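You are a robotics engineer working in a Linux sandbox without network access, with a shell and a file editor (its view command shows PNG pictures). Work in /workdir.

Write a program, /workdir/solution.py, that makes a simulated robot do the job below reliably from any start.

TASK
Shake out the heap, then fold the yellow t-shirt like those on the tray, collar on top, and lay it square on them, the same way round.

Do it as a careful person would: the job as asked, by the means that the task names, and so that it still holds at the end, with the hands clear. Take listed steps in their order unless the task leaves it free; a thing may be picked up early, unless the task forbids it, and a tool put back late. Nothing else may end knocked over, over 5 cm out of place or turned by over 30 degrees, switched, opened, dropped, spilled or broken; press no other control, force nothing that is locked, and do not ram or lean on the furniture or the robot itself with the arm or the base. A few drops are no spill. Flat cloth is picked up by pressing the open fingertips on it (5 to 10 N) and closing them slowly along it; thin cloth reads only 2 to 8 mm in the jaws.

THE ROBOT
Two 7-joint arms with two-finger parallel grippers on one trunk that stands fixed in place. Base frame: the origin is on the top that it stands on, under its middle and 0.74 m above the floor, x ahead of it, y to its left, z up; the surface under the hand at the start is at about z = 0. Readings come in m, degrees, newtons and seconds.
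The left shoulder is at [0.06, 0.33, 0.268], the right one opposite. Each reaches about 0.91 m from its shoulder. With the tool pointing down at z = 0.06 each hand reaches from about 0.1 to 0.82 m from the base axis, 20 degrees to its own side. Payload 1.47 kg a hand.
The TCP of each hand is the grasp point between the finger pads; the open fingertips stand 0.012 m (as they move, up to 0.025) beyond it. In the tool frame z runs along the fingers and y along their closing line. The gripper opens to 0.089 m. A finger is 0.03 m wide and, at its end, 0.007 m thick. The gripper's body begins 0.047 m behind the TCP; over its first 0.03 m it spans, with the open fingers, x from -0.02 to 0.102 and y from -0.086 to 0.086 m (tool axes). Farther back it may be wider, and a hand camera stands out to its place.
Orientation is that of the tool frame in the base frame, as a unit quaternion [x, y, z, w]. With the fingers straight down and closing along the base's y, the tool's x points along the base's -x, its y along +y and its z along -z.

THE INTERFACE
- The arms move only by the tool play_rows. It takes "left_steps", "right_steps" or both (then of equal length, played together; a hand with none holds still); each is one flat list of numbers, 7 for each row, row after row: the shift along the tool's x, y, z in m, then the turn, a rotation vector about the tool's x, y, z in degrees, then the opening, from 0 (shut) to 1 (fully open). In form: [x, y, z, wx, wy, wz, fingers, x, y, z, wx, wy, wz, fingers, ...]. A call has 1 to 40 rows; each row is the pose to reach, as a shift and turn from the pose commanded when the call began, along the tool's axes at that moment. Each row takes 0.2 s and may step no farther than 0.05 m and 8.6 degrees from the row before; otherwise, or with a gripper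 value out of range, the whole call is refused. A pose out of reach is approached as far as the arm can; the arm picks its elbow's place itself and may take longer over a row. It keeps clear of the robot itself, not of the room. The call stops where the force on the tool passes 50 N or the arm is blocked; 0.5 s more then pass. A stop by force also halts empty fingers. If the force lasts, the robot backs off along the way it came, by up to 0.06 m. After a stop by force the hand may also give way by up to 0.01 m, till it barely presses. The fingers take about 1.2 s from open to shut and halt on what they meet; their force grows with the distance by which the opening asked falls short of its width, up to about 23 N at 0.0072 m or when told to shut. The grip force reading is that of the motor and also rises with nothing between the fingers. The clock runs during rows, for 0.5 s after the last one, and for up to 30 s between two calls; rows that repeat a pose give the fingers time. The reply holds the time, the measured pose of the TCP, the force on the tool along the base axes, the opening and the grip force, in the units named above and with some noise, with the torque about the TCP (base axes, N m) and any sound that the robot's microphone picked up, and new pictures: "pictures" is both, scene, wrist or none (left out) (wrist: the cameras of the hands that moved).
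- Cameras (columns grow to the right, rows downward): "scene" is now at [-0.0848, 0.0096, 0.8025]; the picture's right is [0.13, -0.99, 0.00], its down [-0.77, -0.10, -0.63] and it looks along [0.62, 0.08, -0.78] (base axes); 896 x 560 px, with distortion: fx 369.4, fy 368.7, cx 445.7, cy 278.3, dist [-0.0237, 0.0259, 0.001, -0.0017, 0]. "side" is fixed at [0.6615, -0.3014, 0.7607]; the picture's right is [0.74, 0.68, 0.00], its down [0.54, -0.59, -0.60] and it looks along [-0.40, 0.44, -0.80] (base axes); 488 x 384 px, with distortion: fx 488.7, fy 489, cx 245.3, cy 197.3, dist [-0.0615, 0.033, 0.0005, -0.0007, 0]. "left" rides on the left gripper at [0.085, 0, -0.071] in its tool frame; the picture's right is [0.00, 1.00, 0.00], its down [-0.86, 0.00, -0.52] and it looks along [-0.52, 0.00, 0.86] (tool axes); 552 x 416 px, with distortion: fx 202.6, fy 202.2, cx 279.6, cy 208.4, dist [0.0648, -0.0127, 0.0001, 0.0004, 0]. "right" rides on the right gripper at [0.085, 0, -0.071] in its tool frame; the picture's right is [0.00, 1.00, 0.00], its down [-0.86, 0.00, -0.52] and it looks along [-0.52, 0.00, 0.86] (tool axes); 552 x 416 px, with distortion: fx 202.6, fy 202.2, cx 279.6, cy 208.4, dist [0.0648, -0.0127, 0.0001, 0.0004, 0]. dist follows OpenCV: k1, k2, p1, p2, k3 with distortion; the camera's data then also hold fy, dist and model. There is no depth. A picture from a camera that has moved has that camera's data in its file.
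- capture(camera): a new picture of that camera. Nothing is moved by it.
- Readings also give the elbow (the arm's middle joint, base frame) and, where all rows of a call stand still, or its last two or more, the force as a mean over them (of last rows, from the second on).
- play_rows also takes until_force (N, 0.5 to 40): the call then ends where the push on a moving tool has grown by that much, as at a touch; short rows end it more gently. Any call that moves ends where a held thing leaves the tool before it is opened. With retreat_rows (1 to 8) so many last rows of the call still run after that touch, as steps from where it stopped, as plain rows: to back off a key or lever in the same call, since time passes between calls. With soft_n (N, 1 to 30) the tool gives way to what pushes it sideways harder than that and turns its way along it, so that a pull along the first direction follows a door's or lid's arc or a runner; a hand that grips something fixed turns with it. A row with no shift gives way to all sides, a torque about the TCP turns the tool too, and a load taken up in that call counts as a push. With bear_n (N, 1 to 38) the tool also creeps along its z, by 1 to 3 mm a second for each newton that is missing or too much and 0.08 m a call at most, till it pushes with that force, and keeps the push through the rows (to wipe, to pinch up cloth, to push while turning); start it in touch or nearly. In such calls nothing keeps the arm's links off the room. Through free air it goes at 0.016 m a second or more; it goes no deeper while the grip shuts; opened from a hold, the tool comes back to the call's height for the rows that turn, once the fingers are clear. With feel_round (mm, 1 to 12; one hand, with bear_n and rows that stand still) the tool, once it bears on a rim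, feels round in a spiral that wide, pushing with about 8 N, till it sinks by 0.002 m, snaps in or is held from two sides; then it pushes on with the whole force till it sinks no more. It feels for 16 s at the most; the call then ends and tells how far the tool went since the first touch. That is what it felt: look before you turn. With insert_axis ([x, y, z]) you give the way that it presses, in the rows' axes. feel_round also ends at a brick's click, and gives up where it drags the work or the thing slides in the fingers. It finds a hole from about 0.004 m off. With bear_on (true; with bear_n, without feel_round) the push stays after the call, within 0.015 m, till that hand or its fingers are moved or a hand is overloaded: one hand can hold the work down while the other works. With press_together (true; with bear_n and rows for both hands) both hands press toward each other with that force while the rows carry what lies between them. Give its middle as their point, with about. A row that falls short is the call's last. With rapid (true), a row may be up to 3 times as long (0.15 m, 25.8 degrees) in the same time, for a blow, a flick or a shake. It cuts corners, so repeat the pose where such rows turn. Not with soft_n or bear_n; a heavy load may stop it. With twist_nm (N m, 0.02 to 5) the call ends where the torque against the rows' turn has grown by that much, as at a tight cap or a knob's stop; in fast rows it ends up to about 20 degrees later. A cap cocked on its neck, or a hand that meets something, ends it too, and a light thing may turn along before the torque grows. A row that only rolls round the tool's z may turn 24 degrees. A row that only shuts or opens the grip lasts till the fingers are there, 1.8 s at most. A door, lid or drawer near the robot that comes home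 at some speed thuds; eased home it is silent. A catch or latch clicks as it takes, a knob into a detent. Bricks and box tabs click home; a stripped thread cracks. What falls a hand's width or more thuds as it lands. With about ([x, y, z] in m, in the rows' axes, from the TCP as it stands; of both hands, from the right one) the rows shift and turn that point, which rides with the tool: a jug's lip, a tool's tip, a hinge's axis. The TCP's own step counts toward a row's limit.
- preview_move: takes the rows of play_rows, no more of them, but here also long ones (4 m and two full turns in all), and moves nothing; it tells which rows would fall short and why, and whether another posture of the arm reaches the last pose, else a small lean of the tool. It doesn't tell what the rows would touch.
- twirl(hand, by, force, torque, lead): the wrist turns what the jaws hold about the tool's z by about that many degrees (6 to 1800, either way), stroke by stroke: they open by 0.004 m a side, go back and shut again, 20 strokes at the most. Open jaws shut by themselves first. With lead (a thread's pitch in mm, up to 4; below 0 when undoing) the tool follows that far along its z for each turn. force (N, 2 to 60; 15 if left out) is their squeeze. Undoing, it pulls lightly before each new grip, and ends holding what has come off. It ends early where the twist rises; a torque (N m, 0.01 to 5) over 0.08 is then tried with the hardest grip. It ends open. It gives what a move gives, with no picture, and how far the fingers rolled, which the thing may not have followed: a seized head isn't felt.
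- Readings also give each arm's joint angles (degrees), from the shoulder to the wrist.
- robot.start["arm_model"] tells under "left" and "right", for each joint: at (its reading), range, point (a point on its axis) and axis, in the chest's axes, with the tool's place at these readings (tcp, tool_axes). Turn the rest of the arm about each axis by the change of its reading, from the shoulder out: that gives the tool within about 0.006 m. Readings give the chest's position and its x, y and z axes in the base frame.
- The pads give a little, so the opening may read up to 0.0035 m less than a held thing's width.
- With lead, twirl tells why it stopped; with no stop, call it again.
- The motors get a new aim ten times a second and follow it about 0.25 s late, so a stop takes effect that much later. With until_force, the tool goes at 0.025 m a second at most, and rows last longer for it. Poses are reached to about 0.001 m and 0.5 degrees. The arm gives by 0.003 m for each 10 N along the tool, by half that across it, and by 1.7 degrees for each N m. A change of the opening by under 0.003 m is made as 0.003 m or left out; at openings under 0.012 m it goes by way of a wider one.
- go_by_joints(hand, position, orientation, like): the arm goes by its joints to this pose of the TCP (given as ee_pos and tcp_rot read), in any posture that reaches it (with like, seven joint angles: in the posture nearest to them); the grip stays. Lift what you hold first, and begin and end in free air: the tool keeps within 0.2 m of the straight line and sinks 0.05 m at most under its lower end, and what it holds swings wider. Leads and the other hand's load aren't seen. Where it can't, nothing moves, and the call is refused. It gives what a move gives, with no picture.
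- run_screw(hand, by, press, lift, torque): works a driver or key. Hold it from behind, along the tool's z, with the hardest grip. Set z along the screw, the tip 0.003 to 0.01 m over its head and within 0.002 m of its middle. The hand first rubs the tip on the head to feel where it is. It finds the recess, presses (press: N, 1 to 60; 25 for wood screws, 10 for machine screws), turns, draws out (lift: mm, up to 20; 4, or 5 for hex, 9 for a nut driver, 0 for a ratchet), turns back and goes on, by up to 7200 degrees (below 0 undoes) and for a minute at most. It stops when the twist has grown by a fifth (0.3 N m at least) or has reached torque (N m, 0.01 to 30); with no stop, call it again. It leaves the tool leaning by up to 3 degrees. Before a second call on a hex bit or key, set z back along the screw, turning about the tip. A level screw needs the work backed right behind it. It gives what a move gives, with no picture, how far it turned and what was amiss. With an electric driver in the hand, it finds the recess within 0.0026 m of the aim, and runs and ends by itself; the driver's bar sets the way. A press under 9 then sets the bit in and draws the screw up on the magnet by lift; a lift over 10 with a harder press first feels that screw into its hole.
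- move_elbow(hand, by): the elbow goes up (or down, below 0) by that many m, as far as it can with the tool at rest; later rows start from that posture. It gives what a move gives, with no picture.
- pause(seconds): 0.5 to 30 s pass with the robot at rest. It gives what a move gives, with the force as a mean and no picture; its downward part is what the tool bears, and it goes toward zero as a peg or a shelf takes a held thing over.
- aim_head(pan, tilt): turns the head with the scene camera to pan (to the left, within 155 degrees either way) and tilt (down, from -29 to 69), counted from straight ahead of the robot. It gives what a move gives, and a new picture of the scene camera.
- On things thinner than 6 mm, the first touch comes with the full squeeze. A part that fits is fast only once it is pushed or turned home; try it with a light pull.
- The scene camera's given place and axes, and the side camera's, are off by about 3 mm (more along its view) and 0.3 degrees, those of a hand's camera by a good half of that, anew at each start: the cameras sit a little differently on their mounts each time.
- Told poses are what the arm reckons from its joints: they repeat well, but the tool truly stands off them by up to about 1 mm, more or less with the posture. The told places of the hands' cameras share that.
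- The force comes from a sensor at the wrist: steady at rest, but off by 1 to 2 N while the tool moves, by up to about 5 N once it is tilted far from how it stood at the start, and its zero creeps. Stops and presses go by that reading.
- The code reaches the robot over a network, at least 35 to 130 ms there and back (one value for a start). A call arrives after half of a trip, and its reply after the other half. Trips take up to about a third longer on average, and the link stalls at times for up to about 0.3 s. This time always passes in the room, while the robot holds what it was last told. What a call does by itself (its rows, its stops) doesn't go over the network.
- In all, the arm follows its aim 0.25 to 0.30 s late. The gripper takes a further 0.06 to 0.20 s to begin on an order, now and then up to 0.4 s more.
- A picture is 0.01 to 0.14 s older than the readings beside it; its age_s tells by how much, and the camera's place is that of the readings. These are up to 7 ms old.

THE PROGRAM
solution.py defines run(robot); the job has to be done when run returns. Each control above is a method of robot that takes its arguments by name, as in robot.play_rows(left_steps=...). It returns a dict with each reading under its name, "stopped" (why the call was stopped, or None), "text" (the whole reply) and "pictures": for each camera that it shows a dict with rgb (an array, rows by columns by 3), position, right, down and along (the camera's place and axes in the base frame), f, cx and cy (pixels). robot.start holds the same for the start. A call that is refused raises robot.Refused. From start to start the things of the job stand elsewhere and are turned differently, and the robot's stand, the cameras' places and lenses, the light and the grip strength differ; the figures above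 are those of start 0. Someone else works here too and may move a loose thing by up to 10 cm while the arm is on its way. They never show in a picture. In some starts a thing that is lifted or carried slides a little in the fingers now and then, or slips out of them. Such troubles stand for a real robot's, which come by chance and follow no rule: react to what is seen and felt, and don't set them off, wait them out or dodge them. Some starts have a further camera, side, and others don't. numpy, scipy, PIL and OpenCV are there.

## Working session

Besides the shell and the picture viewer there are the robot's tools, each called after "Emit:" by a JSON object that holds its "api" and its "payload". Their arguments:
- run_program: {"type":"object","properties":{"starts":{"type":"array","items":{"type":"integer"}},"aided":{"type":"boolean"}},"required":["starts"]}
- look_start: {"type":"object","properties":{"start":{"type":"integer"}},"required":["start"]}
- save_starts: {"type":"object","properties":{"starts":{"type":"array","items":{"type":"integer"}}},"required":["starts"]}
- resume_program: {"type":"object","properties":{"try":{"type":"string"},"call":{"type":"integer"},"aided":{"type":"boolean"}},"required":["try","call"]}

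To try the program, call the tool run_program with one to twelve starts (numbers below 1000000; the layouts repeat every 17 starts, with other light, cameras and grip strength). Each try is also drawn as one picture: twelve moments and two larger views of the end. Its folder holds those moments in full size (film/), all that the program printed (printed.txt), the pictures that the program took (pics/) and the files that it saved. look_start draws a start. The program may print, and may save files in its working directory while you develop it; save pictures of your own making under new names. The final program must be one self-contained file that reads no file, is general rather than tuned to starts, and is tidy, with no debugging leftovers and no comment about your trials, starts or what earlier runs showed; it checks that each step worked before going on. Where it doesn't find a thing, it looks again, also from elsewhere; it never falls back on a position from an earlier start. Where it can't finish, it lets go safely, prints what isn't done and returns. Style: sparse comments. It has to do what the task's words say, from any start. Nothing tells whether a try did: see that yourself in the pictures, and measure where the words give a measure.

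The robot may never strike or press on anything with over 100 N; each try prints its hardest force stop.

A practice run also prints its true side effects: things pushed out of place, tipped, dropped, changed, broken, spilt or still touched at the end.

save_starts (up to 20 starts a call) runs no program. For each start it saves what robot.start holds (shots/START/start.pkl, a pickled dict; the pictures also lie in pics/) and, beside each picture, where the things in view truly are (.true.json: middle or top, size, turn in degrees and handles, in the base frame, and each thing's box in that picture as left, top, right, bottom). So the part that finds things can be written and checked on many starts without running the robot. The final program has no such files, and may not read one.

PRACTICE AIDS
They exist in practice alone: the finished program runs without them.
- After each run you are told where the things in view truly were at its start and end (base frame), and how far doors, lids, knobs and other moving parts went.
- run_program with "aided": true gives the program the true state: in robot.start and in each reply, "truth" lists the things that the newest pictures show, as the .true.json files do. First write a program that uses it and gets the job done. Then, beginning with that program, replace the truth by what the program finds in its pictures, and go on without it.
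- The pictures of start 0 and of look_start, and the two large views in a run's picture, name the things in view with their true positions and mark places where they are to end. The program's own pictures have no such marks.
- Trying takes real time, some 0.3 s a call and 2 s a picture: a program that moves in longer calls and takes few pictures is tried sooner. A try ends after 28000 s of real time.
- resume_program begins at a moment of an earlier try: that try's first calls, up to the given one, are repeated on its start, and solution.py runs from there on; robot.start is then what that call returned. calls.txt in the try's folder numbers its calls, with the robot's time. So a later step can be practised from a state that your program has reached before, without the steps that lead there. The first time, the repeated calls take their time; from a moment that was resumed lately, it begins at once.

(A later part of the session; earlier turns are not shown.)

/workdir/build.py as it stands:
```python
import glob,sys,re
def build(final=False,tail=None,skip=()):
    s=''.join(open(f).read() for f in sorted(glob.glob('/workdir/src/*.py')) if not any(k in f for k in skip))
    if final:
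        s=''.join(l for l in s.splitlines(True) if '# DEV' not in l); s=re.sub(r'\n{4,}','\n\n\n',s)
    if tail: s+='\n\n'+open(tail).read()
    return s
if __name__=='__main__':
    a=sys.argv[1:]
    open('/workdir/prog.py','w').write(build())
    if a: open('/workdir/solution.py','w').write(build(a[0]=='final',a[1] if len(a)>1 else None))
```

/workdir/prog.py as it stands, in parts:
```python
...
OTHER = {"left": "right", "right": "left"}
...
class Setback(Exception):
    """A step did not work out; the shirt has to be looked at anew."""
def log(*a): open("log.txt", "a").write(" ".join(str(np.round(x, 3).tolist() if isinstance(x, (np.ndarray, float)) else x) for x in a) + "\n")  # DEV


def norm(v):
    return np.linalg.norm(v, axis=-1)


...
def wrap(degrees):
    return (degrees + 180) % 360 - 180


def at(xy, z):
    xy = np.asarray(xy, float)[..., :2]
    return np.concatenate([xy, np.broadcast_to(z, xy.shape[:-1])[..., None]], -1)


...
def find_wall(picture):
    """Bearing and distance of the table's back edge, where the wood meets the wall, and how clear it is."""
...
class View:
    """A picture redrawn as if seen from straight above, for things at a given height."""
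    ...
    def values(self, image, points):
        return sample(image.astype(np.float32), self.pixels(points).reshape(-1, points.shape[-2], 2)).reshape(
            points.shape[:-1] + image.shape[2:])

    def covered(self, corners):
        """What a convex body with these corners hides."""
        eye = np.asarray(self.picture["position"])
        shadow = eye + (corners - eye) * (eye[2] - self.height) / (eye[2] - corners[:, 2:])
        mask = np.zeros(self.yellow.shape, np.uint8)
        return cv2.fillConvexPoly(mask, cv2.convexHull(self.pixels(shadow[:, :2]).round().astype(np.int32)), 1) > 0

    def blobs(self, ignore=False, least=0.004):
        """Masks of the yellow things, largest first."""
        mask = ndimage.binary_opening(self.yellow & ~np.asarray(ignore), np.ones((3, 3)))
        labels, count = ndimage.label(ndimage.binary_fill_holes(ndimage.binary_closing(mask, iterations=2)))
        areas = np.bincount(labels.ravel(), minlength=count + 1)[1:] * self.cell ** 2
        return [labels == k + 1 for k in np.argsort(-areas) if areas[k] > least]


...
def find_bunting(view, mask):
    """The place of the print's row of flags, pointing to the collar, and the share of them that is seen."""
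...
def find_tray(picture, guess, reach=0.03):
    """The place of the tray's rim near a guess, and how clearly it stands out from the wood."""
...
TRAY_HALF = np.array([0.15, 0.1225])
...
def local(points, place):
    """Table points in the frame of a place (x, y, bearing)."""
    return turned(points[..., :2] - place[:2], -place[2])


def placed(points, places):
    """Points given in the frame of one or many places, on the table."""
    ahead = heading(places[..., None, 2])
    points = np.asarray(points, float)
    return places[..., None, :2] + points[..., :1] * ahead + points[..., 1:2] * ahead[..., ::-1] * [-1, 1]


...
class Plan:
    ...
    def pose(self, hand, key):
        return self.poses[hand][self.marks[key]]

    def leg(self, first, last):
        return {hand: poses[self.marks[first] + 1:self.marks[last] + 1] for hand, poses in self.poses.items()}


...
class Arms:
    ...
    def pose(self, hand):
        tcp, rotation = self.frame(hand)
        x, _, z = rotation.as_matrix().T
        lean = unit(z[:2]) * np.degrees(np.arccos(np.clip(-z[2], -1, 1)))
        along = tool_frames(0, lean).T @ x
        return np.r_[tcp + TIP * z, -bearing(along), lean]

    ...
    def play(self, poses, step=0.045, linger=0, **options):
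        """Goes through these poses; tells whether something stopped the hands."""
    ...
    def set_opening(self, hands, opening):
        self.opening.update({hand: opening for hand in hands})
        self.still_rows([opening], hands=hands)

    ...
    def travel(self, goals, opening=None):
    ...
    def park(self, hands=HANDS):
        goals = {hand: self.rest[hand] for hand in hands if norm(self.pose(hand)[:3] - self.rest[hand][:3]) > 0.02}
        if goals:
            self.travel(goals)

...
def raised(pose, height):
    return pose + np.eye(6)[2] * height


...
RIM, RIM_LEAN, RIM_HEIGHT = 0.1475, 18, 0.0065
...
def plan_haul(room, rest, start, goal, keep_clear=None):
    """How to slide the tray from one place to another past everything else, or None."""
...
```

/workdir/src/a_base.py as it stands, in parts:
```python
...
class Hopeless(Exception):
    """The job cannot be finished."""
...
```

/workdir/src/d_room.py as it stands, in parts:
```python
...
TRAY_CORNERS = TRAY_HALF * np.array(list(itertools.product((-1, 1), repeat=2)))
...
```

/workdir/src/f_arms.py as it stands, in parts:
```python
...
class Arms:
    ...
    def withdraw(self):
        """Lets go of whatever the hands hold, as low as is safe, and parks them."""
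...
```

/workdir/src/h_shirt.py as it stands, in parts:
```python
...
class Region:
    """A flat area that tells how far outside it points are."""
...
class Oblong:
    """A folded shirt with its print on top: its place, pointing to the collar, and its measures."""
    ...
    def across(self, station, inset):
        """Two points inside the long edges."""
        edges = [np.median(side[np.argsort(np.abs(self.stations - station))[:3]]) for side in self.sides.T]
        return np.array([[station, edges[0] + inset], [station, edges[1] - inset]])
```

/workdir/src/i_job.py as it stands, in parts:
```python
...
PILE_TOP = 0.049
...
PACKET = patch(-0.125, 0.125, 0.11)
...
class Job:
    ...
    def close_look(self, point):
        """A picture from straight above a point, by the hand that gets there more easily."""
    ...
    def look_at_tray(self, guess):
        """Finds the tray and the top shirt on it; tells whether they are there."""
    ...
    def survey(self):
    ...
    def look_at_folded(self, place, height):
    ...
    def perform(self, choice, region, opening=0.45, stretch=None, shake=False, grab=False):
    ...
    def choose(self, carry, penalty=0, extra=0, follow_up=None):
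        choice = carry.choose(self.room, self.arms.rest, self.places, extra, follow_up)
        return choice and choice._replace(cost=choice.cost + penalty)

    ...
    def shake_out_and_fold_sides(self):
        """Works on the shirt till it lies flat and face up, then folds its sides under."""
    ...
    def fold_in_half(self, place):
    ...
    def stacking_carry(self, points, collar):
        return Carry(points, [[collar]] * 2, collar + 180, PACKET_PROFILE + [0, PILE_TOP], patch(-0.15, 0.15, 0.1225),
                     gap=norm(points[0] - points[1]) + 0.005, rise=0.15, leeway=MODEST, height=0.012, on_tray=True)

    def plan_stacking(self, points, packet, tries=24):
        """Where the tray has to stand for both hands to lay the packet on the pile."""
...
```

```bash
cd /workdir; cat src/h_shirt.py src/i_job.py
```

```text
# ---------------------------------------------------------------- the shirt's shape

# The flat shirt, seen from its row of flags: x runs to the collar, y to the side.
HALF_SHIRT = np.array([[0.089, 0.025], [0.106, 0.053], [0.083, 0.105], [0.051, 0.142], [-0.042, 0.241],
                       [-0.107, 0.19], [-0.084, 0.168], [-0.379, 0.172]])
SHIRT = np.vstack([HALF_SHIRT, HALF_SHIRT[::-1] * [1, -1]])
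SHIRT_AREA = cv2.contourArea(SHIRT.astype(np.float32))
EDGE_GRIPS = np.array([[0.04, 0.135], [-0.362, 0.157]])
FOLD_GRIPS = np.array([[0.058, 0.1], [-0.354, 0.1]])


def along_outline(corners, count):
    loop = np.vstack([corners, corners[:1]])
    run = np.r_[0, np.cumsum(norm(np.diff(loop, axis=0)))]
    return np.stack([np.interp(np.linspace(0, run[-1], count, endpoint=False), run, column) for column in loop.T], -1)


class Region:
    """A flat area that tells how far outside it points are."""

    def __init__(self, mask, origin, cell):
        self.origin, self.cell = origin, cell
        self.field = (cell * (ndimage.distance_transform_edt(~mask) - ndimage.distance_transform_edt(mask)
                              + mask - 0.5)).astype(np.float32)
        self.points = origin + cell * np.argwhere(mask)[:, ::-1]
        self.area, self.centre = len(self.points) * cell ** 2, self.points.mean(0)
        contours, _ = cv2.findContours(mask.astype(np.uint8), cv2.RETR_EXTERNAL, cv2.CHAIN_APPROX_NONE)
        self.outline = origin + cell * max(contours, key=len)[:, 0]

    def distance(self, points):
        pixels = ((points - self.origin) / self.cell).astype(np.float32).reshape(-1, *points.shape[-2:])
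        return cv2.remap(self.field, pixels, None, cv2.INTER_LINEAR, borderMode=cv2.BORDER_REPLICATE).reshape(
            points.shape[:-1])

    def ends(self):
        """The two points that lie farthest apart."""
        hull = cv2.convexHull(self.outline.astype(np.float32))[:, 0]
        spans = norm(hull[:, None] - hull)
        return hull[list(np.unravel_index(spans.argmax(), spans.shape))]

    def inside_tip(self, tip, depth=0.016):
        """A point to pinch just inside a tip, and the bearing in which the tip points."""
        outward = unit(tip - self.points[norm(self.points - tip) < 0.04].mean(0))
        return tip - depth * outward, bearing(outward)


FLAT = Region(cv2.fillPoly(np.zeros((500, 500), np.uint8), [((SHIRT + 0.5) / 0.002).round().astype(np.int32)], 1) > 0,
              np.array([-0.5, -0.5]), 0.002)


def beyond_fold(points, shapes):
    """A shape is a place of the flat shirt, then the bearing and offset of a line beyond which it is folded over."""
    return dot(points - FLAT.centre, heading(shapes[..., None, 3])) - shapes[..., None, 4]


def mirrored(points, shapes, over):
    return points - 2 * over[..., None] * heading(shapes[..., None, 3])


def folded(points, shapes):
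    """Where points of the flat shirt lie on the table."""
    return placed(mirrored(points, shapes, np.maximum(beyond_fold(points, shapes), 0)), shapes)


def shape_distance(points, shapes):
    inverse = at(0 * shapes[..., :2], -shapes[..., 2])
    points = placed(points - shapes[..., None, :2], inverse)
    over = beyond_fold(points, shapes)
    return np.maximum(np.minimum(FLAT.distance(points), FLAT.distance(mirrored(points, shapes, over))), over)


class ShirtFit:
    """The flat or once folded shirt that explains a silhouette best."""

    def __init__(self, region, bunting=None):
        self.region, self.bunting = region, bunting
        self.seen, self.rim = along_outline(region.outline, 70), along_outline(SHIRT, 60)
        shapes = self.first_guesses()
        random = np.random.default_rng(0)
        for keep, scale in zip((60, 60, 40, 30, 20, 12, 8, 5, 3, 3), 0.75 ** np.arange(10)):
            shapes = shapes[np.argsort(self.misfit(shapes))[:keep]]
            tried = shapes[:, None] + scale * random.normal(size=(keep, 90, 5)) * [0.012, 0.012, 4, 8, 0.015]
            tried[:, 0] = shapes
            shapes = tried[np.arange(keep), self.misfit(tried.reshape(-1, 5)).reshape(keep, -1).argmin(1)]
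        self.shape, self.error = shapes[self.misfit(shapes).argmin()], self.misfit(shapes).min()

    def first_guesses(self):
        folds = np.array([[0, 0, 0, angle, offset] for angle in range(0, 360, 15) for offset in np.arange(0, 0.28, 0.03)])
        cloth = FLAT.points[::97]
        over = beyond_fold(cloth, folds)
        weights = np.where(FLAT.distance(mirrored(cloth, folds, over)) < 0, 0.5, 1)
        centres = (folded(cloth, folds) * weights[..., None]).sum(1) / weights.sum(1)[:, None]
        shapes = [np.c_[self.region.centre - turned(centres, angle), np.full(len(folds), angle), folds[:, 3:]]
                  for angle in range(0, 360, 10)]
        return np.vstack(shapes + ([folds + np.r_[self.bunting, 0, 0]] if self.bunting is not None else []))

    def misfit(self, shapes):
        misses = np.c_[shape_distance(self.seen, shapes), np.maximum(self.region.distance(folded(self.rim, shapes)), 0)]
        cost = np.log1p((misses / 0.008) ** 2).mean(1)
        if self.bunting is not None:
            flags = placed(FLAGS, self.bunting)
            found = folded(FLAGS, shapes)
            cost += 0.1 * np.log1p((np.minimum(norm(found - flags).mean(1), norm(found - flags[::-1]).mean(1)) / 0.012) ** 2)
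        return cost

    def grips(self, points):
        """Table points for these points of the shirt, or None where it lies double or out of shape."""
        over = beyond_fold(points, self.shape)
        doubled = (FLAT.distance(mirrored(points, self.shape, over)) < 0.018) & (np.abs(over) > 0.03)
        if doubled.any() or over.max() > 0.03:
            return None
        rim = along_outline(SHIRT, 200)
        shifts = np.array(list(itertools.product(np.arange(-0.03, 0.031, 0.002), repeat=2)))
        found, errors = [], []
        for point in points:
            near = folded(rim[norm(rim - point) < 0.09], self.shape)
            near = near[shape_distance(near, self.shape) > -0.004]
            cost = np.log1p((self.region.distance(near + shifts[:, None]) / 0.005) ** 2).mean(1) + (norm(shifts) / 0.035) ** 2
            found.append(folded(point[None], self.shape)[0] + shifts[cost.argmin()])
            errors.append(cost.min())
        found = np.array(found)
        return None if self.region.distance(found).max() > -0.005 else (found, max(errors))


class Oblong:
    """A folded shirt with its print on top: its place, pointing to the collar, and its measures."""

    def __init__(self, region, bunting):
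        place = bunting.copy()
        for _ in range(3):
            points = local(region.points, place)
            back, front = np.percentile(points[:, 0], [0.3, 99.7])
            stations = np.linspace(back + 0.03, front - 0.05, 16)
            sides = np.array([np.percentile(points[np.abs(points[:, 0] - x) < 0.005, 1], [0, 100]) for x in stations])
            slope, offset = np.polyfit(stations, sides.mean(1), 1)
            middle = (back + front) / 2
            place = np.r_[placed([[middle, offset + slope * middle]], place)[0], place[2] + np.degrees(np.arctan(slope))]
        self.region, self.place, self.length = region, place, front - back
        self.stations, self.sides = stations - middle, sides
        self.width = np.median(np.diff(sides))
        self.bulge = np.abs(sides).max() - self.width / 2
        self.filled = region.area / (self.length * self.width)
        self.print_at, self.print_turn = local(bunting, place), wrap(bunting[2] - place[2])

    def across(self, station, inset):
        """Two points inside the long edges."""
        edges = [np.median(side[np.argsort(np.abs(self.stations - station))[:3]]) for side in self.sides.T]
        return np.array([[station, edges[0] + inset], [station, edges[1] - inset]])


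# ---------------------------------------------------------------- the job

PILE_TOP = 0.049
STRIP_PROFILE = [(-0.055, 0.39), (-0.06, 0.33), (-0.135, 0.262), (-0.215, 0.197), (-0.15, 0.165), (-0.08, 0.075),
                 (-0.03, 0.032), (0, 0.015)]
PACKET_PROFILE = np.array([(-0.144, 0.27), (-0.144, 0.232), (-0.084, 0.205), (0.006, 0.13), (0.076, 0.052), (0.103, 0.016)])
PACKET = patch(-0.125, 0.125, 0.11)


def trailing(length, top):
    return [(-length, top), (-0.7 * length, 0.72 * min(top, 1.05 * length)), (0, 0.014)]


class Job:
    def __init__(self, robot):
        self.robot = robot
        chest = np.array(robot.start["chest position"], float)
        shoulders = {hand: chest + [0.06, SIDE[hand] * 0.33, 0] for hand in HANDS}
        self.room = Room(shoulders, *self.find_back_wall())
        self.arms = Arms(robot, self.room)
        self.places = None
        self.expected = self.watched = self.pile = self.home = self.tray_grip = None

    # Looking

    def find_back_wall(self):
        walls = [find_wall(self.robot.start["pictures"]["scene"])]
        for pan in (0, 35, -35):
            if max(walls)[0] < 0.1:
                walls.append(find_wall(self.robot.aim_head(pan=pan, tilt=55)["pictures"]["scene"]))
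        log("walls", walls)  # DEV
        return max(walls)[1:]

    def picture(self, camera):
        reply = self.robot.capture(camera=camera)
        log("  picture", camera, [(t["name"][:6], t.get("own_corners"), t.get("neck"), t.get("lies_open"), t.get("top_z"), t["centre"], t.get("yaw")) for t in reply.get("truth") or [] if "towel" not in t["name"]])  # DEV
        return reply["pictures"][camera]

    def close_look(self, point):
        """A picture from straight above a point, by the hand that gets there more easily."""
        hand = min(HANDS, key=lambda hand: self.room.effort(hand, at([point[:2]], 0.27))[0])
        azimuth = self.room.azimuth(hand, point)
        reach = max(norm(point[:2] - self.room.shoulders[hand][:2]), 0.23)
        way = waypoints([at(self.room.shoulders[hand][:2] + reach * heading(azimuth), 0.27)] * 2, azimuth, SLIGHT)
        self.arms.park([OTHER[hand]])
        plans = [Plan(self.room, {hand: way - np.r_[back * heading(azimuth), 0, 0, 0, 0, 0, 0],
                                  OTHER[hand]: staying(self.arms.rest[OTHER[hand]], 2)}, {hand: [0, 40, -40, 80, -80]})
                 for back in (0, 0.05, 0.1)]
        plan = next((plan for plan in plans if plan.cost < 3), min(plans, key=lambda plan: plan.cost))
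        self.arms.travel({hand: plan.pose(hand, 0)}, opening=1.0)
        return self.picture(hand)

    def look_at_tray(self, guess):
        """Finds the tray and the top shirt on it; tells whether they are there."""
        for _ in range(3):
            picture = self.close_look(guess)
            view = View(picture, guess, 0.3, 0.043)
            prints = [find_bunting(view, mask) for mask in view.blobs(least=0.015)]
            for bunting in sorted((place for place, seen in prints if seen > 0.8), key=lambda p: norm(p[:2] - guess[:2])):
                tray, sides = find_tray(picture, bunting)
                log("tray", tray, sides, "bunting", bunting)  # DEV
                if np.sort(sides)[-2] > 0.45 and norm(tray[:2] - guess[:2]) < 0.09:
                    self.room.tray, self.tray_picture = tray, picture
                    return True
            if not view.blobs():
                return False
            guess = min((view.points[mask].mean(0) for mask in view.blobs()), key=lambda p: norm(p - guess[:2]))
        return False

    def survey(self):
        self.arms.draw_in()
        spots = []
        for pan in (-55, 0):
            view = View(self.robot.aim_head(pan=pan, tilt=60)["pictures"]["scene"], (0.3, -0.25), 0.7, 0.04, 0.004)
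            spots += [view.points[mask].mean(0) for mask in view.blobs(self.off_table(view), 0.002)]
        log("spots", np.array(spots))  # DEV
        around = [self.room.shoulders["right"][:2] + 0.28 * heading(azimuth) for azimuth in (-70, -120, -20)]
        rightmost = sorted(spots, key=lambda spot: spot[1])
        if not any(self.look_at_tray(spot) for spot in rightmost[:1] + around + rightmost[1:]):
            raise Hopeless("the tray with the folded shirts was not found")
        self.room.right_end = max(self.room.tray[:2] @ self.room.rightward + 0.25, 0.78)
        self.places = places_on_table(self.room)

    def off_table(self, view):
        return view.points @ self.room.normal > self.room.depth + 0.1

    def tray_cover(self, view):
        corners = np.array(list(itertools.product((-1, 1), repeat=2)))
        return view.covered(np.vstack([at(placed(corners * TRAY_HALF, self.room.tray), 0),
                                       at(placed(corners * [0.135, 0.122], self.room.tray), PILE_TOP + 0.004)]))

    def cloth_in(self, view):
        masks = view.blobs(self.off_table(view) | self.tray_cover(view))
        if self.expected is None:
            masks = sorted(masks, key=lambda mask: norm(view.points[mask].mean(0) - self.room.tray[:2]) < 0.2)
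        else:
            masks = sorted(masks, key=lambda mask: norm(view.points[mask] - self.expected).min() > 0.1)
        if not masks:
            return None
        region = Region(masks[0], view.origin, view.cell)
        bunting, seen = find_bunting(view, masks[0])
        log("cloth", region.centre, "area", region.area / SHIRT_AREA, "bunting", bunting, seen)  # DEV
        self.expected = region.centre
        return region, bunting if seen > 0.7 else None

    def look(self):
        """The shirt's silhouette from the head, and its print if that shows."""
        self.arms.park()
        for pan in (None, -40, 35, 0):
            picture = self.picture("scene") if pan is None else self.robot.aim_head(pan=pan, tilt=60)["pictures"]["scene"]
            self.watched = View(picture, (0.35, -0.15), 0.65, 0.004, 0.0025)
            found = self.cloth_in(self.watched)
            if found:
                return found
        raise Hopeless("the shirt is nowhere to be seen")

    def look_at_folded(self, place, height):
        view = View(self.close_look(place), place, 0.38, height)
        found = self.cloth_in(view)
        if not found or found[1] is None:
            raise Setback("the folded shirt does not show its print")
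        self.watched = view
        shirt = Oblong(*found)
        log("oblong", shirt.place, "size", shirt.length, shirt.width, "bulge", shirt.bulge, "filled", shirt.filled, "print", shirt.print_at, shirt.print_turn)  # DEV
        return shirt

    def has_moved(self, region):
        """Whether cloth now shows beside where the shirt was seen."""
        view = View(self.picture("scene"), region.centre, 0.42, 0.012, 0.004)
        before = self.watched
        was_bare = view.values if False else before.values(ndimage.distance_transform_edt(~before.yellow), view.points) * before.cell > 0.025
        new = view.yellow & was_bare & ~self.tray_cover(view) & ~self.off_table(view) & (region.distance(view.points) < 0.13)
        log("  new cloth", new.sum() * view.cell ** 2 * 1e4)  # DEV
        return new.sum() * view.cell ** 2 > 0.0015

    # Handling

    def perform(self, choice, region, opening=0.45, stretch=None, shake=False, grab=False):
        if choice is None:
            raise Setback("the hands cannot reach the shirt as it lies")
        arms, carry, hands, plan = self.arms, choice.carry, choice.hands, choice.plan
        log("carry", hands, "from", carry.points, "to", choice.place, "travel", carry.profile[0, 0], "cost", choice.cost, plan.cost)  # DEV
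        arms.travel({**{hand: arms.rest[hand] for hand in HANDS if not arms.resting(hand)},
                     **{hand: plan.pose(hand, HOVER) for hand in hands}}, opening)
        if self.has_moved(region):
            raise Moved()
        arms.play({hand: plan.leg(HOVER, PINCH)[hand] for hand in hands})
        if grab:
            arms.set_opening(hands, 0.0)
        else:
            arms.pinch(hands)
        arms.check_hold(hands)
        arms.play({hand: plan.leg(PINCH, HANG)[hand] for hand in hands})
        arms.check_hold(hands)
        if stretch:
            arms.stretch(stretch)
        if shake:
            arms.shake(hands)
        arms.check_hold(hands)
        laying = carry.plan_laying(self.room, arms.poses(), hands, choice.place).leg(0, len(carry.profile))
        arms.play({hand: laying[hand] for hand in hands}, step=0.03)
        arms.check_hold(hands)
        arms.let_go(hands)
        self.expected = placed(carry.footprint, choice.place).mean(0)

    def choose(self, carry, penalty=0, extra=0, follow_up=None):
        choice = carry.choose(self.room, self.arms.rest, self.places, extra, follow_up)
        return choice and choice._replace(cost=choice.cost + penalty)

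    def draw_out(self, region, tip=None):
        """Lets the shirt hang from one hand, shakes it and lays it out long, its lowest tip trailing."""
        grab = tip is None
        if grab:
            point, closings = region.points[region.distance(region.points[::20]).argmin() * 20], [0, 45, 90, 135]
            point = point - 0.02 * unit(point - HEAD_POST[1, :2])
        else:
            point, outward = region.inside_tip(tip)
            closings = [outward, outward + 90]
        choices = []
        for length, top in ((0.5, 0.5),) if grab else ((0.6, 0.56), (0.54, 0.55)):
            carry = Carry(point, [closings], 0, trailing(length, top), patch(-length, 0, 0.09), height=0.055 if grab else 0.008)
            ends = placed([[0.04 - length, 0], [-0.02, 0]], self.places)
            choices.append(self.choose(carry, 8 * (0.6 - length), pair_effort(self.room, ends)))
        choice = cheapest(choices)
        self.perform(choice, region, 1.0 if grab else 0.45, shake=True, grab=grab)
        return placed([[choice.carry.profile[0, 0], 0]], choice.place)[0]

    def shake_by_ends(self, region):
        """Takes the two farthest tips, pulls the shirt taut, shakes it and lays it down."""
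        points, outward = zip(*map(region.inside_tip, region.ends()))
        choices = []
        for side, length in itertools.product((90, -90), (0.36, 0.3, 0.24)):
            carry = Carry(points, [[a, a + 90] for a in outward], bearing(points[0] - points[1]) + side,
                          [(-length, 0.4)] + trailing(length, 0.31), patch(-0.33, 0.01, 0.27), gap=0.52)
            shoulder = placed([[-0.29, 0], [-0.02, 0.25]], self.places), placed([[-0.29, 0], [-0.02, -0.25]], self.places)
            choices.append(self.choose(carry, 12 * (0.36 - length), sum(pair_effort(self.room, p) for p in shoulder) / 2))
        self.perform(cheapest(choices), region, stretch=0.58, shake=True)

    def side_holds(self, fit, turn_over):
        """Ways to take the shirt by a shoulder and the hem corner below it and lay it flat."""
        choices = []
        for side in (1, -1):
            found = fit.grips(EDGE_GRIPS * [1, side])
            for over, length in itertools.product(turn_over, (0.42, 0.35, 0.28, 0.21)) if found else ():
                points, error = found
                outward = bearing(points[0] - points[1]) + 90 * side
                carry = Carry(points, [[outward]] * 2, outward + 180 * over, [(-length, 0.43)] + trailing(length, 0.37),
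                              patch(-length, 0.02, 0.25), gap=0.41)
                following = pair_effort(self.room, placed([[-0.05, 0.21], [-0.05, -0.21]], self.places))
                choices.append(self.choose(carry, error + 12 * (0.42 - length), following))
        return choices

    def fold_holds(self, fit):
        """Ways to take the shirt on one of its fold lines and lay it down with both sides folded under."""
        choices = []
        for side in (1, -1):
            found = fit.grips(FOLD_GRIPS * [1, side])
            log("fold grips", side, found)  # DEV
            if found and found[1] < 0.9:
                points, error = found
                outward = bearing(points[0] - points[1]) + 90 * side
                carry = Carry(points, [[outward]] * 2, outward, STRIP_PROFILE, patch(-0.2, 0.035, 0.255), leeway=MODEST)
                middle = [[-0.165, 0], [0.005, 0]]
                choices.append(self.choose(carry, 2 * error, pair_effort(self.room, placed(middle, self.places)),
                                           lambda place: self.pinch_cost(placed(middle, place), place[2] + 90)))
        return choices

    def pinch_cost(self, points, closing):
        return min(Plan(self.room, {hand: waypoints([at(point, 0.09), at(point, 0.01)], closing + 90, ON_TABLE)
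                                    for hand, point in zip(hands, points)}, {hand: [0, 180] for hand in HANDS}).cost
                   for hands in (HANDS, HANDS[::-1]))

    # The steps

    def shake_out_and_fold_sides(self):
        """Works on the shirt till it lies flat and face up, then folds its sides under."""
        tip, hangs, spreads = None, 0, 0
        for _ in range(16):
            region, bunting = self.look()
            fit = ShirtFit(region, bunting) if region.area > 0.42 * SHIRT_AREA else None
            log("fit", fit and fit.shape, fit and fit.error, "length", norm(np.subtract(*region.ends())))  # DEV
            try:
                if fit and fit.error < 0.75 and spreads < 5:
                    choice = cheapest(self.fold_holds(fit)) if spreads and bunting is not None else None
                    if choice:
                        self.perform(choice, region, 0.4, stretch=0.47)
                        return choice.place
                    wide_open = region.area > 0.78 * SHIRT_AREA
                    turn_over = (0,) if spreads and bunting is not None else (1,) if spreads and wide_open else (0, 1)
                    choice = cheapest(self.side_holds(fit, turn_over))
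                    if choice:
                        self.perform(choice, region, 0.4, stretch=0.5, shake=True)
                        spreads += 1
                        continue
                ends, spreads = region.ends(), 0
                if hangs >= 2 and norm(ends[0] - ends[1]) > 0.47:
                    tip, hangs = None, 0
                    self.shake_by_ends(region)
                elif tip is None and region.area < 0.3 * SHIRT_AREA and not hangs:
                    hangs = 1
                    tip = self.draw_out(region)
                else:
                    near = self.room.shoulders["right"][:2] / 2 + [0.35, 0.1] if tip is None else tip
                    tip = self.draw_out(region, min(ends, key=lambda end: norm(end - near)))
                    hangs = 2
            except Moved:
                continue
            except Setback as trouble:
                log("setback", str(trouble))  # DEV
                self.arms.withdraw()
                tip, self.expected = None, None
        raise Hopeless("the shirt could not be shaken out flat")

    def fold_in_half(self, place):
        strip = self.look_at_folded(placed([[-0.08, 0]], place)[0], 0.01)
        if not (strip.length > 0.44 and 0.185 < strip.width < 0.235 and strip.bulge < 0.02 and abs(strip.print_at[1]) < 0.022):
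            raise Setback("the sides are not folded neatly")
        points = placed(strip.across(strip.length / 2 - 0.245, 0.022), strip.place)
        carry = Carry(points, [[strip.place[2]]] * 2, strip.place[2] + 180, PACKET_PROFILE, PACKET,
                      gap=norm(points[0] - points[1]) + 0.005, rise=0.15, leeway=MODEST, height=0.01)
        edge = [[0.105, 0.085], [0.105, -0.085]]
        leaves_room = -2 * np.clip(norm(self.places[:, :2] - self.room.tray[:2]), 0, 0.75)
        choice = self.choose(carry, 0, pair_effort(self.room, placed(edge, self.places)) + leaves_room,
                             lambda place: getattr(self.plan_stacking(placed(edge, place), place + [0, 0, 180], 8), "cost", INFEASIBLE) * 20)
        self.perform(choice, strip.region)
        return choice.place

    def stacking_carry(self, points, collar):
        return Carry(points, [[collar]] * 2, collar + 180, PACKET_PROFILE + [0, PILE_TOP], patch(-0.15, 0.15, 0.1225),
                     gap=norm(points[0] - points[1]) + 0.005, rise=0.15, leeway=MODEST, height=0.012, on_tray=True)

    def plan_stacking(self, points, packet, tries=24):
        """Where the tray has to stand for both hands to lay the packet on the pile."""
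        tray, places = self.room.tray, self.places
        turn = np.abs(wrap(places[:, 2] + 180 - tray[2]))
        places = places[(turn < 125) & (self.room.crowding(placed(TRAY_CORNERS, places), tray=False).max(-1) < 1)]
        outline = placed(PACKET, packet)
        apart = box_distance(placed(TRAY_EDGE, places), packet, np.array([0.125, 0.11])).min(-1)
        extra = (price(strain(apart, 0.05, 0.02)) + (wrap(places[:, 2] + 180 - tray[2]) / 100) ** 2
                 + norm(places[:, :2] - tray[:2]) + INFEASIBLE * (norm(places[:, :2] - packet[:2]) < 0.2))

        def hauling(place):
            return getattr(plan_haul(self.room, self.arms.rest, tray, place + [0, 0, 180], outline), "cost", INFEASIBLE / 10) * 10

        return self.stacking_carry(points, packet[2]).choose(self.room, self.arms.rest, places, extra, hauling, tries)
```

```bash
cd /workdir; cat tail.py; cat mont.py show.py geo.py; ls runs shots | head -120; cat shots/1/pics/*scene.true.json | head -60
```

```text
INSIDE=0.015
def run(robot):
    sh={'left':np.array([0.06,0.33,0.268]),'right':np.array([0.06,-0.33,0.268])}
    room=Room(sh,0,0.73); a=Arms(robot,room); tray=np.array([0.142,-0.545,2.])
    for h in HANDS: a.settle(h)
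    a.park()
    pts=np.array([[0.325,0.146-INSIDE],[0.497,0.146-INSIDE]])
    LAY=[(0.144,0.27),(0.144,0.226),(0.084,0.201),(-0.006,0.126),(-0.076,0.05),(-0.101,0.016)]
    c=Carry(pts,[[90],[90]],90,[(-x,z+0.049) for x,z in LAY],patch(-0.15,0.15,0.1225),rise=0.15,leeway=MODEST,height=0.012)
    P=places_on_table(room)
    packet=placed(patch(-0.122,0.122,0.11),np.array([0.41,0.025,90]))
    P=P[abs(wrap(P[:,2]-180))<20]
    extra=np.array([price(strain(box_distance(packet,p,TRAY_HALF).min(),0.04,0.012)) for p in P])
    def haul(p): return plan_haul(room,a.rest,tray,p+[0,0,180],packet)
    ch=c.choose(room,a.rest,P,extra,lambda p:0 if haul(p) else INFEASIBLE)
    h=haul(ch.place); log(ch.cost,ch.hands,ch.place,h.hand,h.end,h.cost)
    a.travel({h.hand:h.plan.pose(h.hand,0)},0.25)
    a.play({h.hand:h.plan.leg(0,1)[h.hand]},step=0.03); robot.capture(camera=h.hand)
    a.set_opening([h.hand],0)
    a.play({h.hand:h.plan.leg(1,9)[h.hand]},step=0.025)
    a.set_opening([h.hand],0.25)
    a.play({h.hand:h.plan.leg(9,10)[h.hand]})
    a.park(); robot.capture(camera='scene')
    a.travel({h:ch.plan.pose(h,HOVER) for h in HANDS},0.45)
    a.play(ch.plan.leg(HOVER,PINCH)); a.pinch(HANDS); robot.capture(camera='side')
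    a.play(ch.plan.leg(PINCH,HANG),linger=2,pictures='scene'); robot.capture(camera='side')
    p=c.plan_laying(room,a.poses(),ch.hands,ch.place)
    a.play(p.leg(0,len(LAY)),step=0.03); robot.capture(camera='side')
    a.let_go(HANDS); a.park(); r=robot.capture(camera='scene'); log(r['truth']); robot.capture(camera='side')
import sys,cv2,numpy as np,glob,os
def mont(files,out='pics/t.png',cols=3,w=600):
    ims=[]
    for f in files:
        im=cv2.imread(f) if isinstance(f,str) else f
        h=int(w*0.7); s=min(w/im.shape[1],h/im.shape[0]); r=cv2.resize(im,None,fx=s,fy=s,interpolation=cv2.INTER_AREA if s<1 else cv2.INTER_CUBIC)
        c=np.zeros((h,w,3),np.uint8); c[:r.shape[0],:r.shape[1]]=r[:h,:w]
        if isinstance(f,str): cv2.putText(c,f.replace('runs/','').replace('pics/','').replace('.png',''),(4,16),0,0.5,(0,0,255),1,cv2.LINE_AA)
        ims.append(c)
    while len(ims)%cols: ims.append(np.zeros_like(ims[0]))
    cv2.imwrite(out,np.vstack([np.hstack(ims[i:i+cols]) for i in range(0,len(ims),cols)]))
if __name__=='__main__':
    mont(sys.argv[3:],cols=int(sys.argv[1]),w=int(sys.argv[2]))
import sys,glob
from geo import *
def top(f,x0=0.05,x1=0.7,y0=-0.35,y1=0.35,res=0.00125,z=0.005):
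    o=ortho(loadpic(f),x0,x1,y0,y1,res,z)[:,:,::-1].copy()
    for x in np.arange(np.ceil(x0*10),x1*10)/10:
        r=int((x1-x)/res); cv2.putText(o,f'{x:.1f}',(0,r+4),0,0.4,(0,0,0),1)
        for y in np.arange(np.ceil(y0*10),y1*10)/10:
            c=int((y1-y)/res); cv2.circle(o,(c,r),1,(255,0,0),-1); cv2.putText(o,f'{y:.1f}',(c-12,10),0,0.4,(0,0,0),1)
    return o
if __name__=='__main__':
    ims=[top(f) if 'scene' in f else cv2.imread(f) for f in sys.argv[1:]]
    h=520; ims=[cv2.resize(i,(int(i.shape[1]*h/i.shape[0]),h)) for i in ims]
    cv2.imwrite('pics/t.png',np.hstack(ims))
import numpy as np,cv2,pickle,json
def project(p,X):
    X=np.asarray(X,float)
    d=X-np.array(p['position'])
    z=d@np.array(p['along']); zz=np.maximum(z,1e-3)
    x=d@np.array(p['right'])/zz; y=d@np.array(p['down'])/zz
    k1,k2,p1,p2,k3=p['dist']
    r2=x*x+y*y; r2c=np.minimum(r2,3.5)
    s=1+k1*r2c+k2*r2c**2+k3*r2c**3
    u=x*s+2*p1*x*y+p2*(r2+2*x*x); v=y*s+p1*(r2+2*y*y)+2*p2*x*y
    u=np.where((z>0.01)&(r2<3.5),u*p['f']+p['cx'],-1e4); v=v*p['fy']+p['cy']
    return np.stack([u,v],-1)
def ortho(p,x0=-0.5,x1=1.1,y0=-1.1,y1=0.7,res=0.003,z=0.0):
    xs=np.arange(x1,x0,-res); ys=np.arange(y1,y0,-res)
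    X,Y=np.meshgrid(xs,ys,indexing='ij')
    uv=project(p,np.stack([X,Y,np.full_like(X,z)],-1)).astype(np.float32)
    return cv2.remap(p['rgb'],uv[...,0],uv[...,1],cv2.INTER_CUBIC)
def ray(p,uv):
    uv=np.asarray(uv,float).reshape(-1,1,2)
    K=np.array([[p['f'],0,p['cx']],[0,p['fy'],p['cy']],[0,0,1]])
    n=cv2.undistortPointsIter(uv,K,np.array(p['dist'],float),None,None,(3,50,1e-9)).reshape(-1,2)
    return n[:,:1]*np.array(p['right'])+n[:,1:]*np.array(p['down'])+np.array(p['along'])
def onplane(p,uv,z=0):
    r=ray(p,uv); o=np.array(p['position'])
    return o+r*((z-o[2])/r[:,2:3])
def loadpic(path):
    p=json.load(open(path.replace('.png','.json')))
    p['rgb']=cv2.imread(path)[:,:,::-1].copy()
    return p
runs:
002_start0
003_start0
003_start1
003_start10
003_start16
004_start1
004_start103
004_start120
004_start137
004_start154
004_start171
004_start18
004_start188
004_start35
004_start52
004_start69
004_start86
005_start1
005_start103
005_start120
005_start18
005_start35
005_start52
005_start69
005_start86
009_start103
010_start103
011_start103
012_start103
013_start103
014_start103
015_start103
016_start103
017_start103
018_start0
018_start1
018_start14
018_start17
019_start1
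019_start18
019_start35
019_start52
020_start103

shots:
0
1
10
11
12
120
13
137
14
15
16
17
18
19
2
20
21
22
23
24
25
26
27
28
29
3
30
31
32
33
34
36
37
38
39
4
40
41
42
43
44
45
46
47
48
49
5
50
51
52
53
54
55
56
57
58
59
6
60
61
62
63
64
65
66
67
68
7
70
71
72
73
74
75
{"time_s": 0.0, "things": [{"name": "yellow t-shirt", "centre": [0.571, -0.273, 0.038], "corners": [[0.488, -0.182, 0.009], [0.575, -0.373, 0.007], [0.657, -0.364, 0.007], [0.578, -0.16, 0.009]], "top_z": 0.135, "own_corners": [[0.651, -0.302, 0.002], [0.561, -0.299, 0.002], [0.576, -0.172, 0.001], [0.611, -0.359, 0.001]], "lies_open": 0.17, "neck": [0.497, -0.195, 0.001], "box": [408, 249, 481, 319]}, {"name": "folded yellow t-shirt", "centre": [0.137, -0.548, 0.039], "size": [0.215, 0.244, 0.021], "yaw": -87.0, "tilt": 0, "foot_top_z": [0.029, 0.049], "box": [571, 337, 665, 446]}, {"name": "folded yellow t-shirt", "centre": [0.147, -0.541, 0.018], "size": [0.215, 0.244, 0.021], "yaw": -89.0, "tilt": 0, "foot_top_z": [0.006, 0.03], "box": [566, 343, 615, 381]}]}
```

View /workdir/start0/pics/000_scene.png

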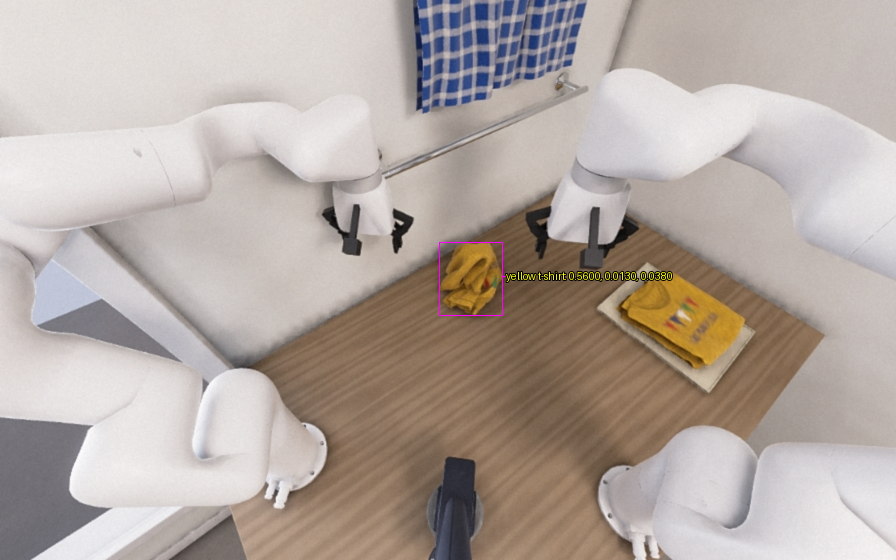

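```bash
cd /workdir; python3 - <<'EOF'
s=open('src/i_job.py').read()
s=s.replace("        self.expected = self.watched = self.pile = self.home = self.tray_grip = None\n","        self.expected = self.watched = self.pile = self.home = None\n")
s=s.replace("was_bare = view.values if False else before.values(","was_bare = before.values(")
s=s.replace('''    def look_at_tray(self, guess):
        """Finds the tray and the top shirt on it; tells whether they are there."""
        for _ in range(3):
            picture = self.close_look(guess)
            view = View(picture, guess, 0.3, 0.043)
            prints = [find_bunting(view, mask) for mask in view.blobs(least=0.015)]
            for bunting in sorted((place for place, seen in prints if seen > 0.8), key=lambda p: norm(p[:2] - guess[:2])):
                tray, sides = find_tray(picture, bunting)
                log("tray", tray, sides, "bunting", bunting)  # DEV
                if np.sort(sides)[-2] > 0.45 and norm(tray[:2] - guess[:2]) < 0.09:
                    self.room.tray, self.tray_picture = tray, picture
                    return True
''','''    def look_at_tray(self, guess, height=PILE_TOP - 0.004):
        """Finds the tray and the pile on it; tells whether they are there."""
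        for _ in range(3):
            picture = self.close_look(guess)
            view = View(picture, guess, 0.3, height)
            for mask in view.blobs(least=0.015):
                bunting, seen = find_bunting(view, mask)
                tray, sides = find_tray(picture, bunting) if seen > 0.8 else (bunting, np.zeros(4))
                log("tray", tray, sides, "bunting", bunting, seen)  # DEV
                if np.sort(sides)[-2] > 0.45 and norm(tray[:2] - guess[:2]) < 0.09:
                    self.room.tray, self.pile = tray, Oblong(Region(mask, view.origin, view.cell), bunting)
                    log("pile", self.pile.place, self.pile.length, self.pile.width, self.pile.print_at, self.pile.print_turn)  # DEV
                    return True
''')
s=s.replace('''        corners = np.array(list(itertools.product((-1, 1), repeat=2)))
        return view.covered(np.vstack([at(placed(corners * TRAY_HALF, self.room.tray), 0),
                                       at(placed(corners * [0.135, 0.122], self.room.tray), PILE_TOP + 0.004)]))
''','''        return view.covered(np.vstack([at(placed(TRAY_CORNERS, self.room.tray), 0),
                                       at(placed(TRAY_CORNERS * [0.9, 1], self.room.tray), PILE_TOP + 0.004)]))
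''')
s+='''
    def slide_tray(self, goal, keep_clear=None):
        """Slides the tray by its rim till it stands at the goal."""
        arms, room = self.arms, self.room
        for _ in range(6):
            if not self.look_at_tray(room.tray):
                raise Hopeless("the tray is no longer seen")
            if norm(room.tray[:2] - goal[:2]) < 0.015 and abs(wrap(room.tray[2] - goal[2])) < 5:
                return
            haul = plan_haul(room, arms.rest, room.tray, goal, keep_clear)
            if haul is None:
                break
            hand, plan = haul.hand, haul.plan
            log("haul", hand, haul.end, room.tray, goal, haul.cost)  # DEV
            arms.park([OTHER[hand]])
            arms.travel({hand: plan.pose(hand, 0)}, 0.25)
            seen, sides = find_tray(self.picture(hand), room.tray)
            rim = local(placed([[haul.end * RIM, 0]], seen), room.tray)[0]
            log("rim", rim, sides)  # DEV
            if sides[int(haul.end < 0)] < 0.35 or abs(rim[0] - haul.end * RIM) > 0.009:
                continue
            arms.play({hand: plan.leg(0, 1)[hand]}, step=0.03)
            arms.set_opening([hand], 0.0)
            if 0.002 < arms.reading[hand + "_gripper_width"] < 0.012:
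                self.home = room.tray if self.home is None else self.home
                try:
                    arms.play({hand: plan.leg(1, len(haul.path))[hand]}, step=0.025)
                except Setback:
                    pass
                tip = arms.pose(hand)
                room.tray = min(haul.path, key=lambda place: norm(placed([[haul.end * RIM, 0]], place)[0] - tip[:2]))
            arms.set_opening([hand], 0.25)
            arms.play({hand: raised(arms.pose(hand), 0.11)})
        raise Hopeless("the tray could not be slid to its place")

    def edge_grips(self, packet):
        return placed(packet.across(0.015 - packet.length / 2, 0.022), packet.place)

    def stack(self, place):
        packet = self.look_at_folded(place, 0.018)
        if not (0.21 < packet.length < 0.28 and 0.185 < packet.width < 0.245):
            raise Setback("the shirt is not folded to the size of the others")
        choice = self.plan_stacking(self.edge_grips(packet), packet.place)
        if choice is None:
            raise Setback("there is no room for the tray beside the folded shirt")
        self.slide_tray(choice.place + [0, 0, 180], placed(PACKET, packet.place))
        pile = self.pile
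        carry = self.stacking_carry(self.edge_grips(packet), packet.place[2])
        self.perform(carry.choose(self.room, self.arms.rest, (pile.place + [0, 0, 180])[None]), packet.region)
        self.look_at_tray(self.room.tray, PILE_TOP + 0.012)

    def work(self):
        self.survey()
        for _ in range(3):
            try:
                self.stack(self.fold_in_half(self.shake_out_and_fold_sides()))
                return
            except (Setback, Moved) as trouble:
                log("setback", repr(trouble))  # DEV
                self.arms.withdraw()
                self.put_tray_back()
        raise Hopeless("the shirt is not folded neatly on the pile")

    def put_tray_back(self):
        if self.home is not None:
            self.slide_tray(self.home)
            self.home = None


def run(robot):
    job = Job(robot)
    for step in (job.work, job.put_tray_back, job.arms.park):
        try:
            step()
        except (Hopeless, Setback) as reason:
            print("Not done:", reason)
            log("NOT DONE", str(reason))  # DEV
            job.arms.withdraw()
    job.picture("scene")  # DEV
'''
open('src/i_job.py','w').write(s)
EOF
python3 build.py; cat > t_wall.py <<'EOF'
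import prog,pickle,glob,numpy as np,time
prog.log=lambda *a:None
out={}
for f in sorted(glob.glob('shots/*/start.pkl'),key=lambda f:int(f.split('/')[1])):
    n=int(f.split('/')[1]); s=pickle.load(open(f,'rb')); t=time.time()
    c,fa,d=prog.find_wall(s['pictures']['scene']); out.setdefault(n%17,[]).append((round(float(c),2),round(float(fa),1),round(float(d),3)))
for k in sorted(out): print(k,out[k])
print(time.time()-t)
EOF
python3 t_wall.py
```

```text
0 [(0.3, 45.2, 0.53), (0.25, 44.5, 0.538), (0.25, 44.8, 0.534), (0.28, 44.5, 0.53), (0.3, 45.0, 0.53)]
1 [(0.29, 0.2, 0.734), (0.3, -0.2, 0.73), (0.36, 0.5, 0.73), (0.19, 0.2, 0.73), (0.36, 0.2, 0.726)]
2 [(0.26, 44.2, 0.53), (0.26, 45.5, 0.538), (0.24, 45.0, 0.538), (0.26, 44.8, 0.526), (0.24, 44.8, 0.534)]
3 [(0.3, 45.2, 0.538), (0.23, 45.2, 0.526), (0.26, 45.0, 0.53), (0.27, 45.8, 0.534), (0.26, 45.8, 0.534)]
4 [(0.21, 0.2, 0.622), (0.36, -0.2, 0.634), (0.27, 0.5, 0.626), (0.35, 0.2, 0.638), (0.3, 0.2, 0.63)]
5 [(0.36, 0.2, 0.578), (0.26, -0.2, 0.574), (0.3, 0.5, 0.57), (0.29, 0.5, 0.574), (0.36, 0.2, 0.586)]
6 [(0.28, 45.2, 0.53), (0.25, 45.0, 0.53), (0.26, 45.0, 0.522), (0.27, 45.2, 0.526), (0.34, 45.0, 0.53)]
7 [(0.27, 44.8, 0.534), (0.24, 45.5, 0.538), (0.24, 45.0, 0.534), (0.34, 45.2, 0.538), (0.26, 45.8, 0.522)]
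8 [(0.33, 0.5, 0.526), (0.36, 0.5, 0.53), (0.37, -0.2, 0.522), (0.35, 0.5, 0.526), (0.32, 0.2, 0.53)]
9 [(0.26, 45.0, 0.522), (0.3, 45.2, 0.526), (0.34, 45.2, 0.53), (0.26, 44.8, 0.53)]
10 [(0.22, 44.8, 0.526), (0.25, 44.5, 0.526), (0.25, 44.8, 0.542), (0.25, 44.8, 0.53)]
11 [(0.25, 44.8, 0.538), (0.25, 44.8, 0.522), (0.27, 44.8, 0.53), (0.26, 45.2, 0.526)]
12 [(0.32, 45.5, 0.526), (0.27, 45.0, 0.53), (0.31, 45.5, 0.522), (0.25, 45.0, 0.534)]
13 [(0.35, 45.2, 0.538), (0.26, 45.0, 0.538), (0.25, 44.8, 0.526), (0.33, 45.2, 0.526)]
14 [(0.34, 44.8, 0.522), (0.31, 45.2, 0.538), (0.3, 45.2, 0.53), (0.27, 44.5, 0.53)]
15 [(0.24, 44.8, 0.53), (0.35, 45.2, 0.534), (0.3, 45.2, 0.534), (0.24, 45.0, 0.534)]
16 [(0.31, 0.5, 0.518), (0.36, 0.0, 0.53), (0.33, 0.0, 0.526), (0.26, 0.5, 0.526)]
0.14830994606018066
```

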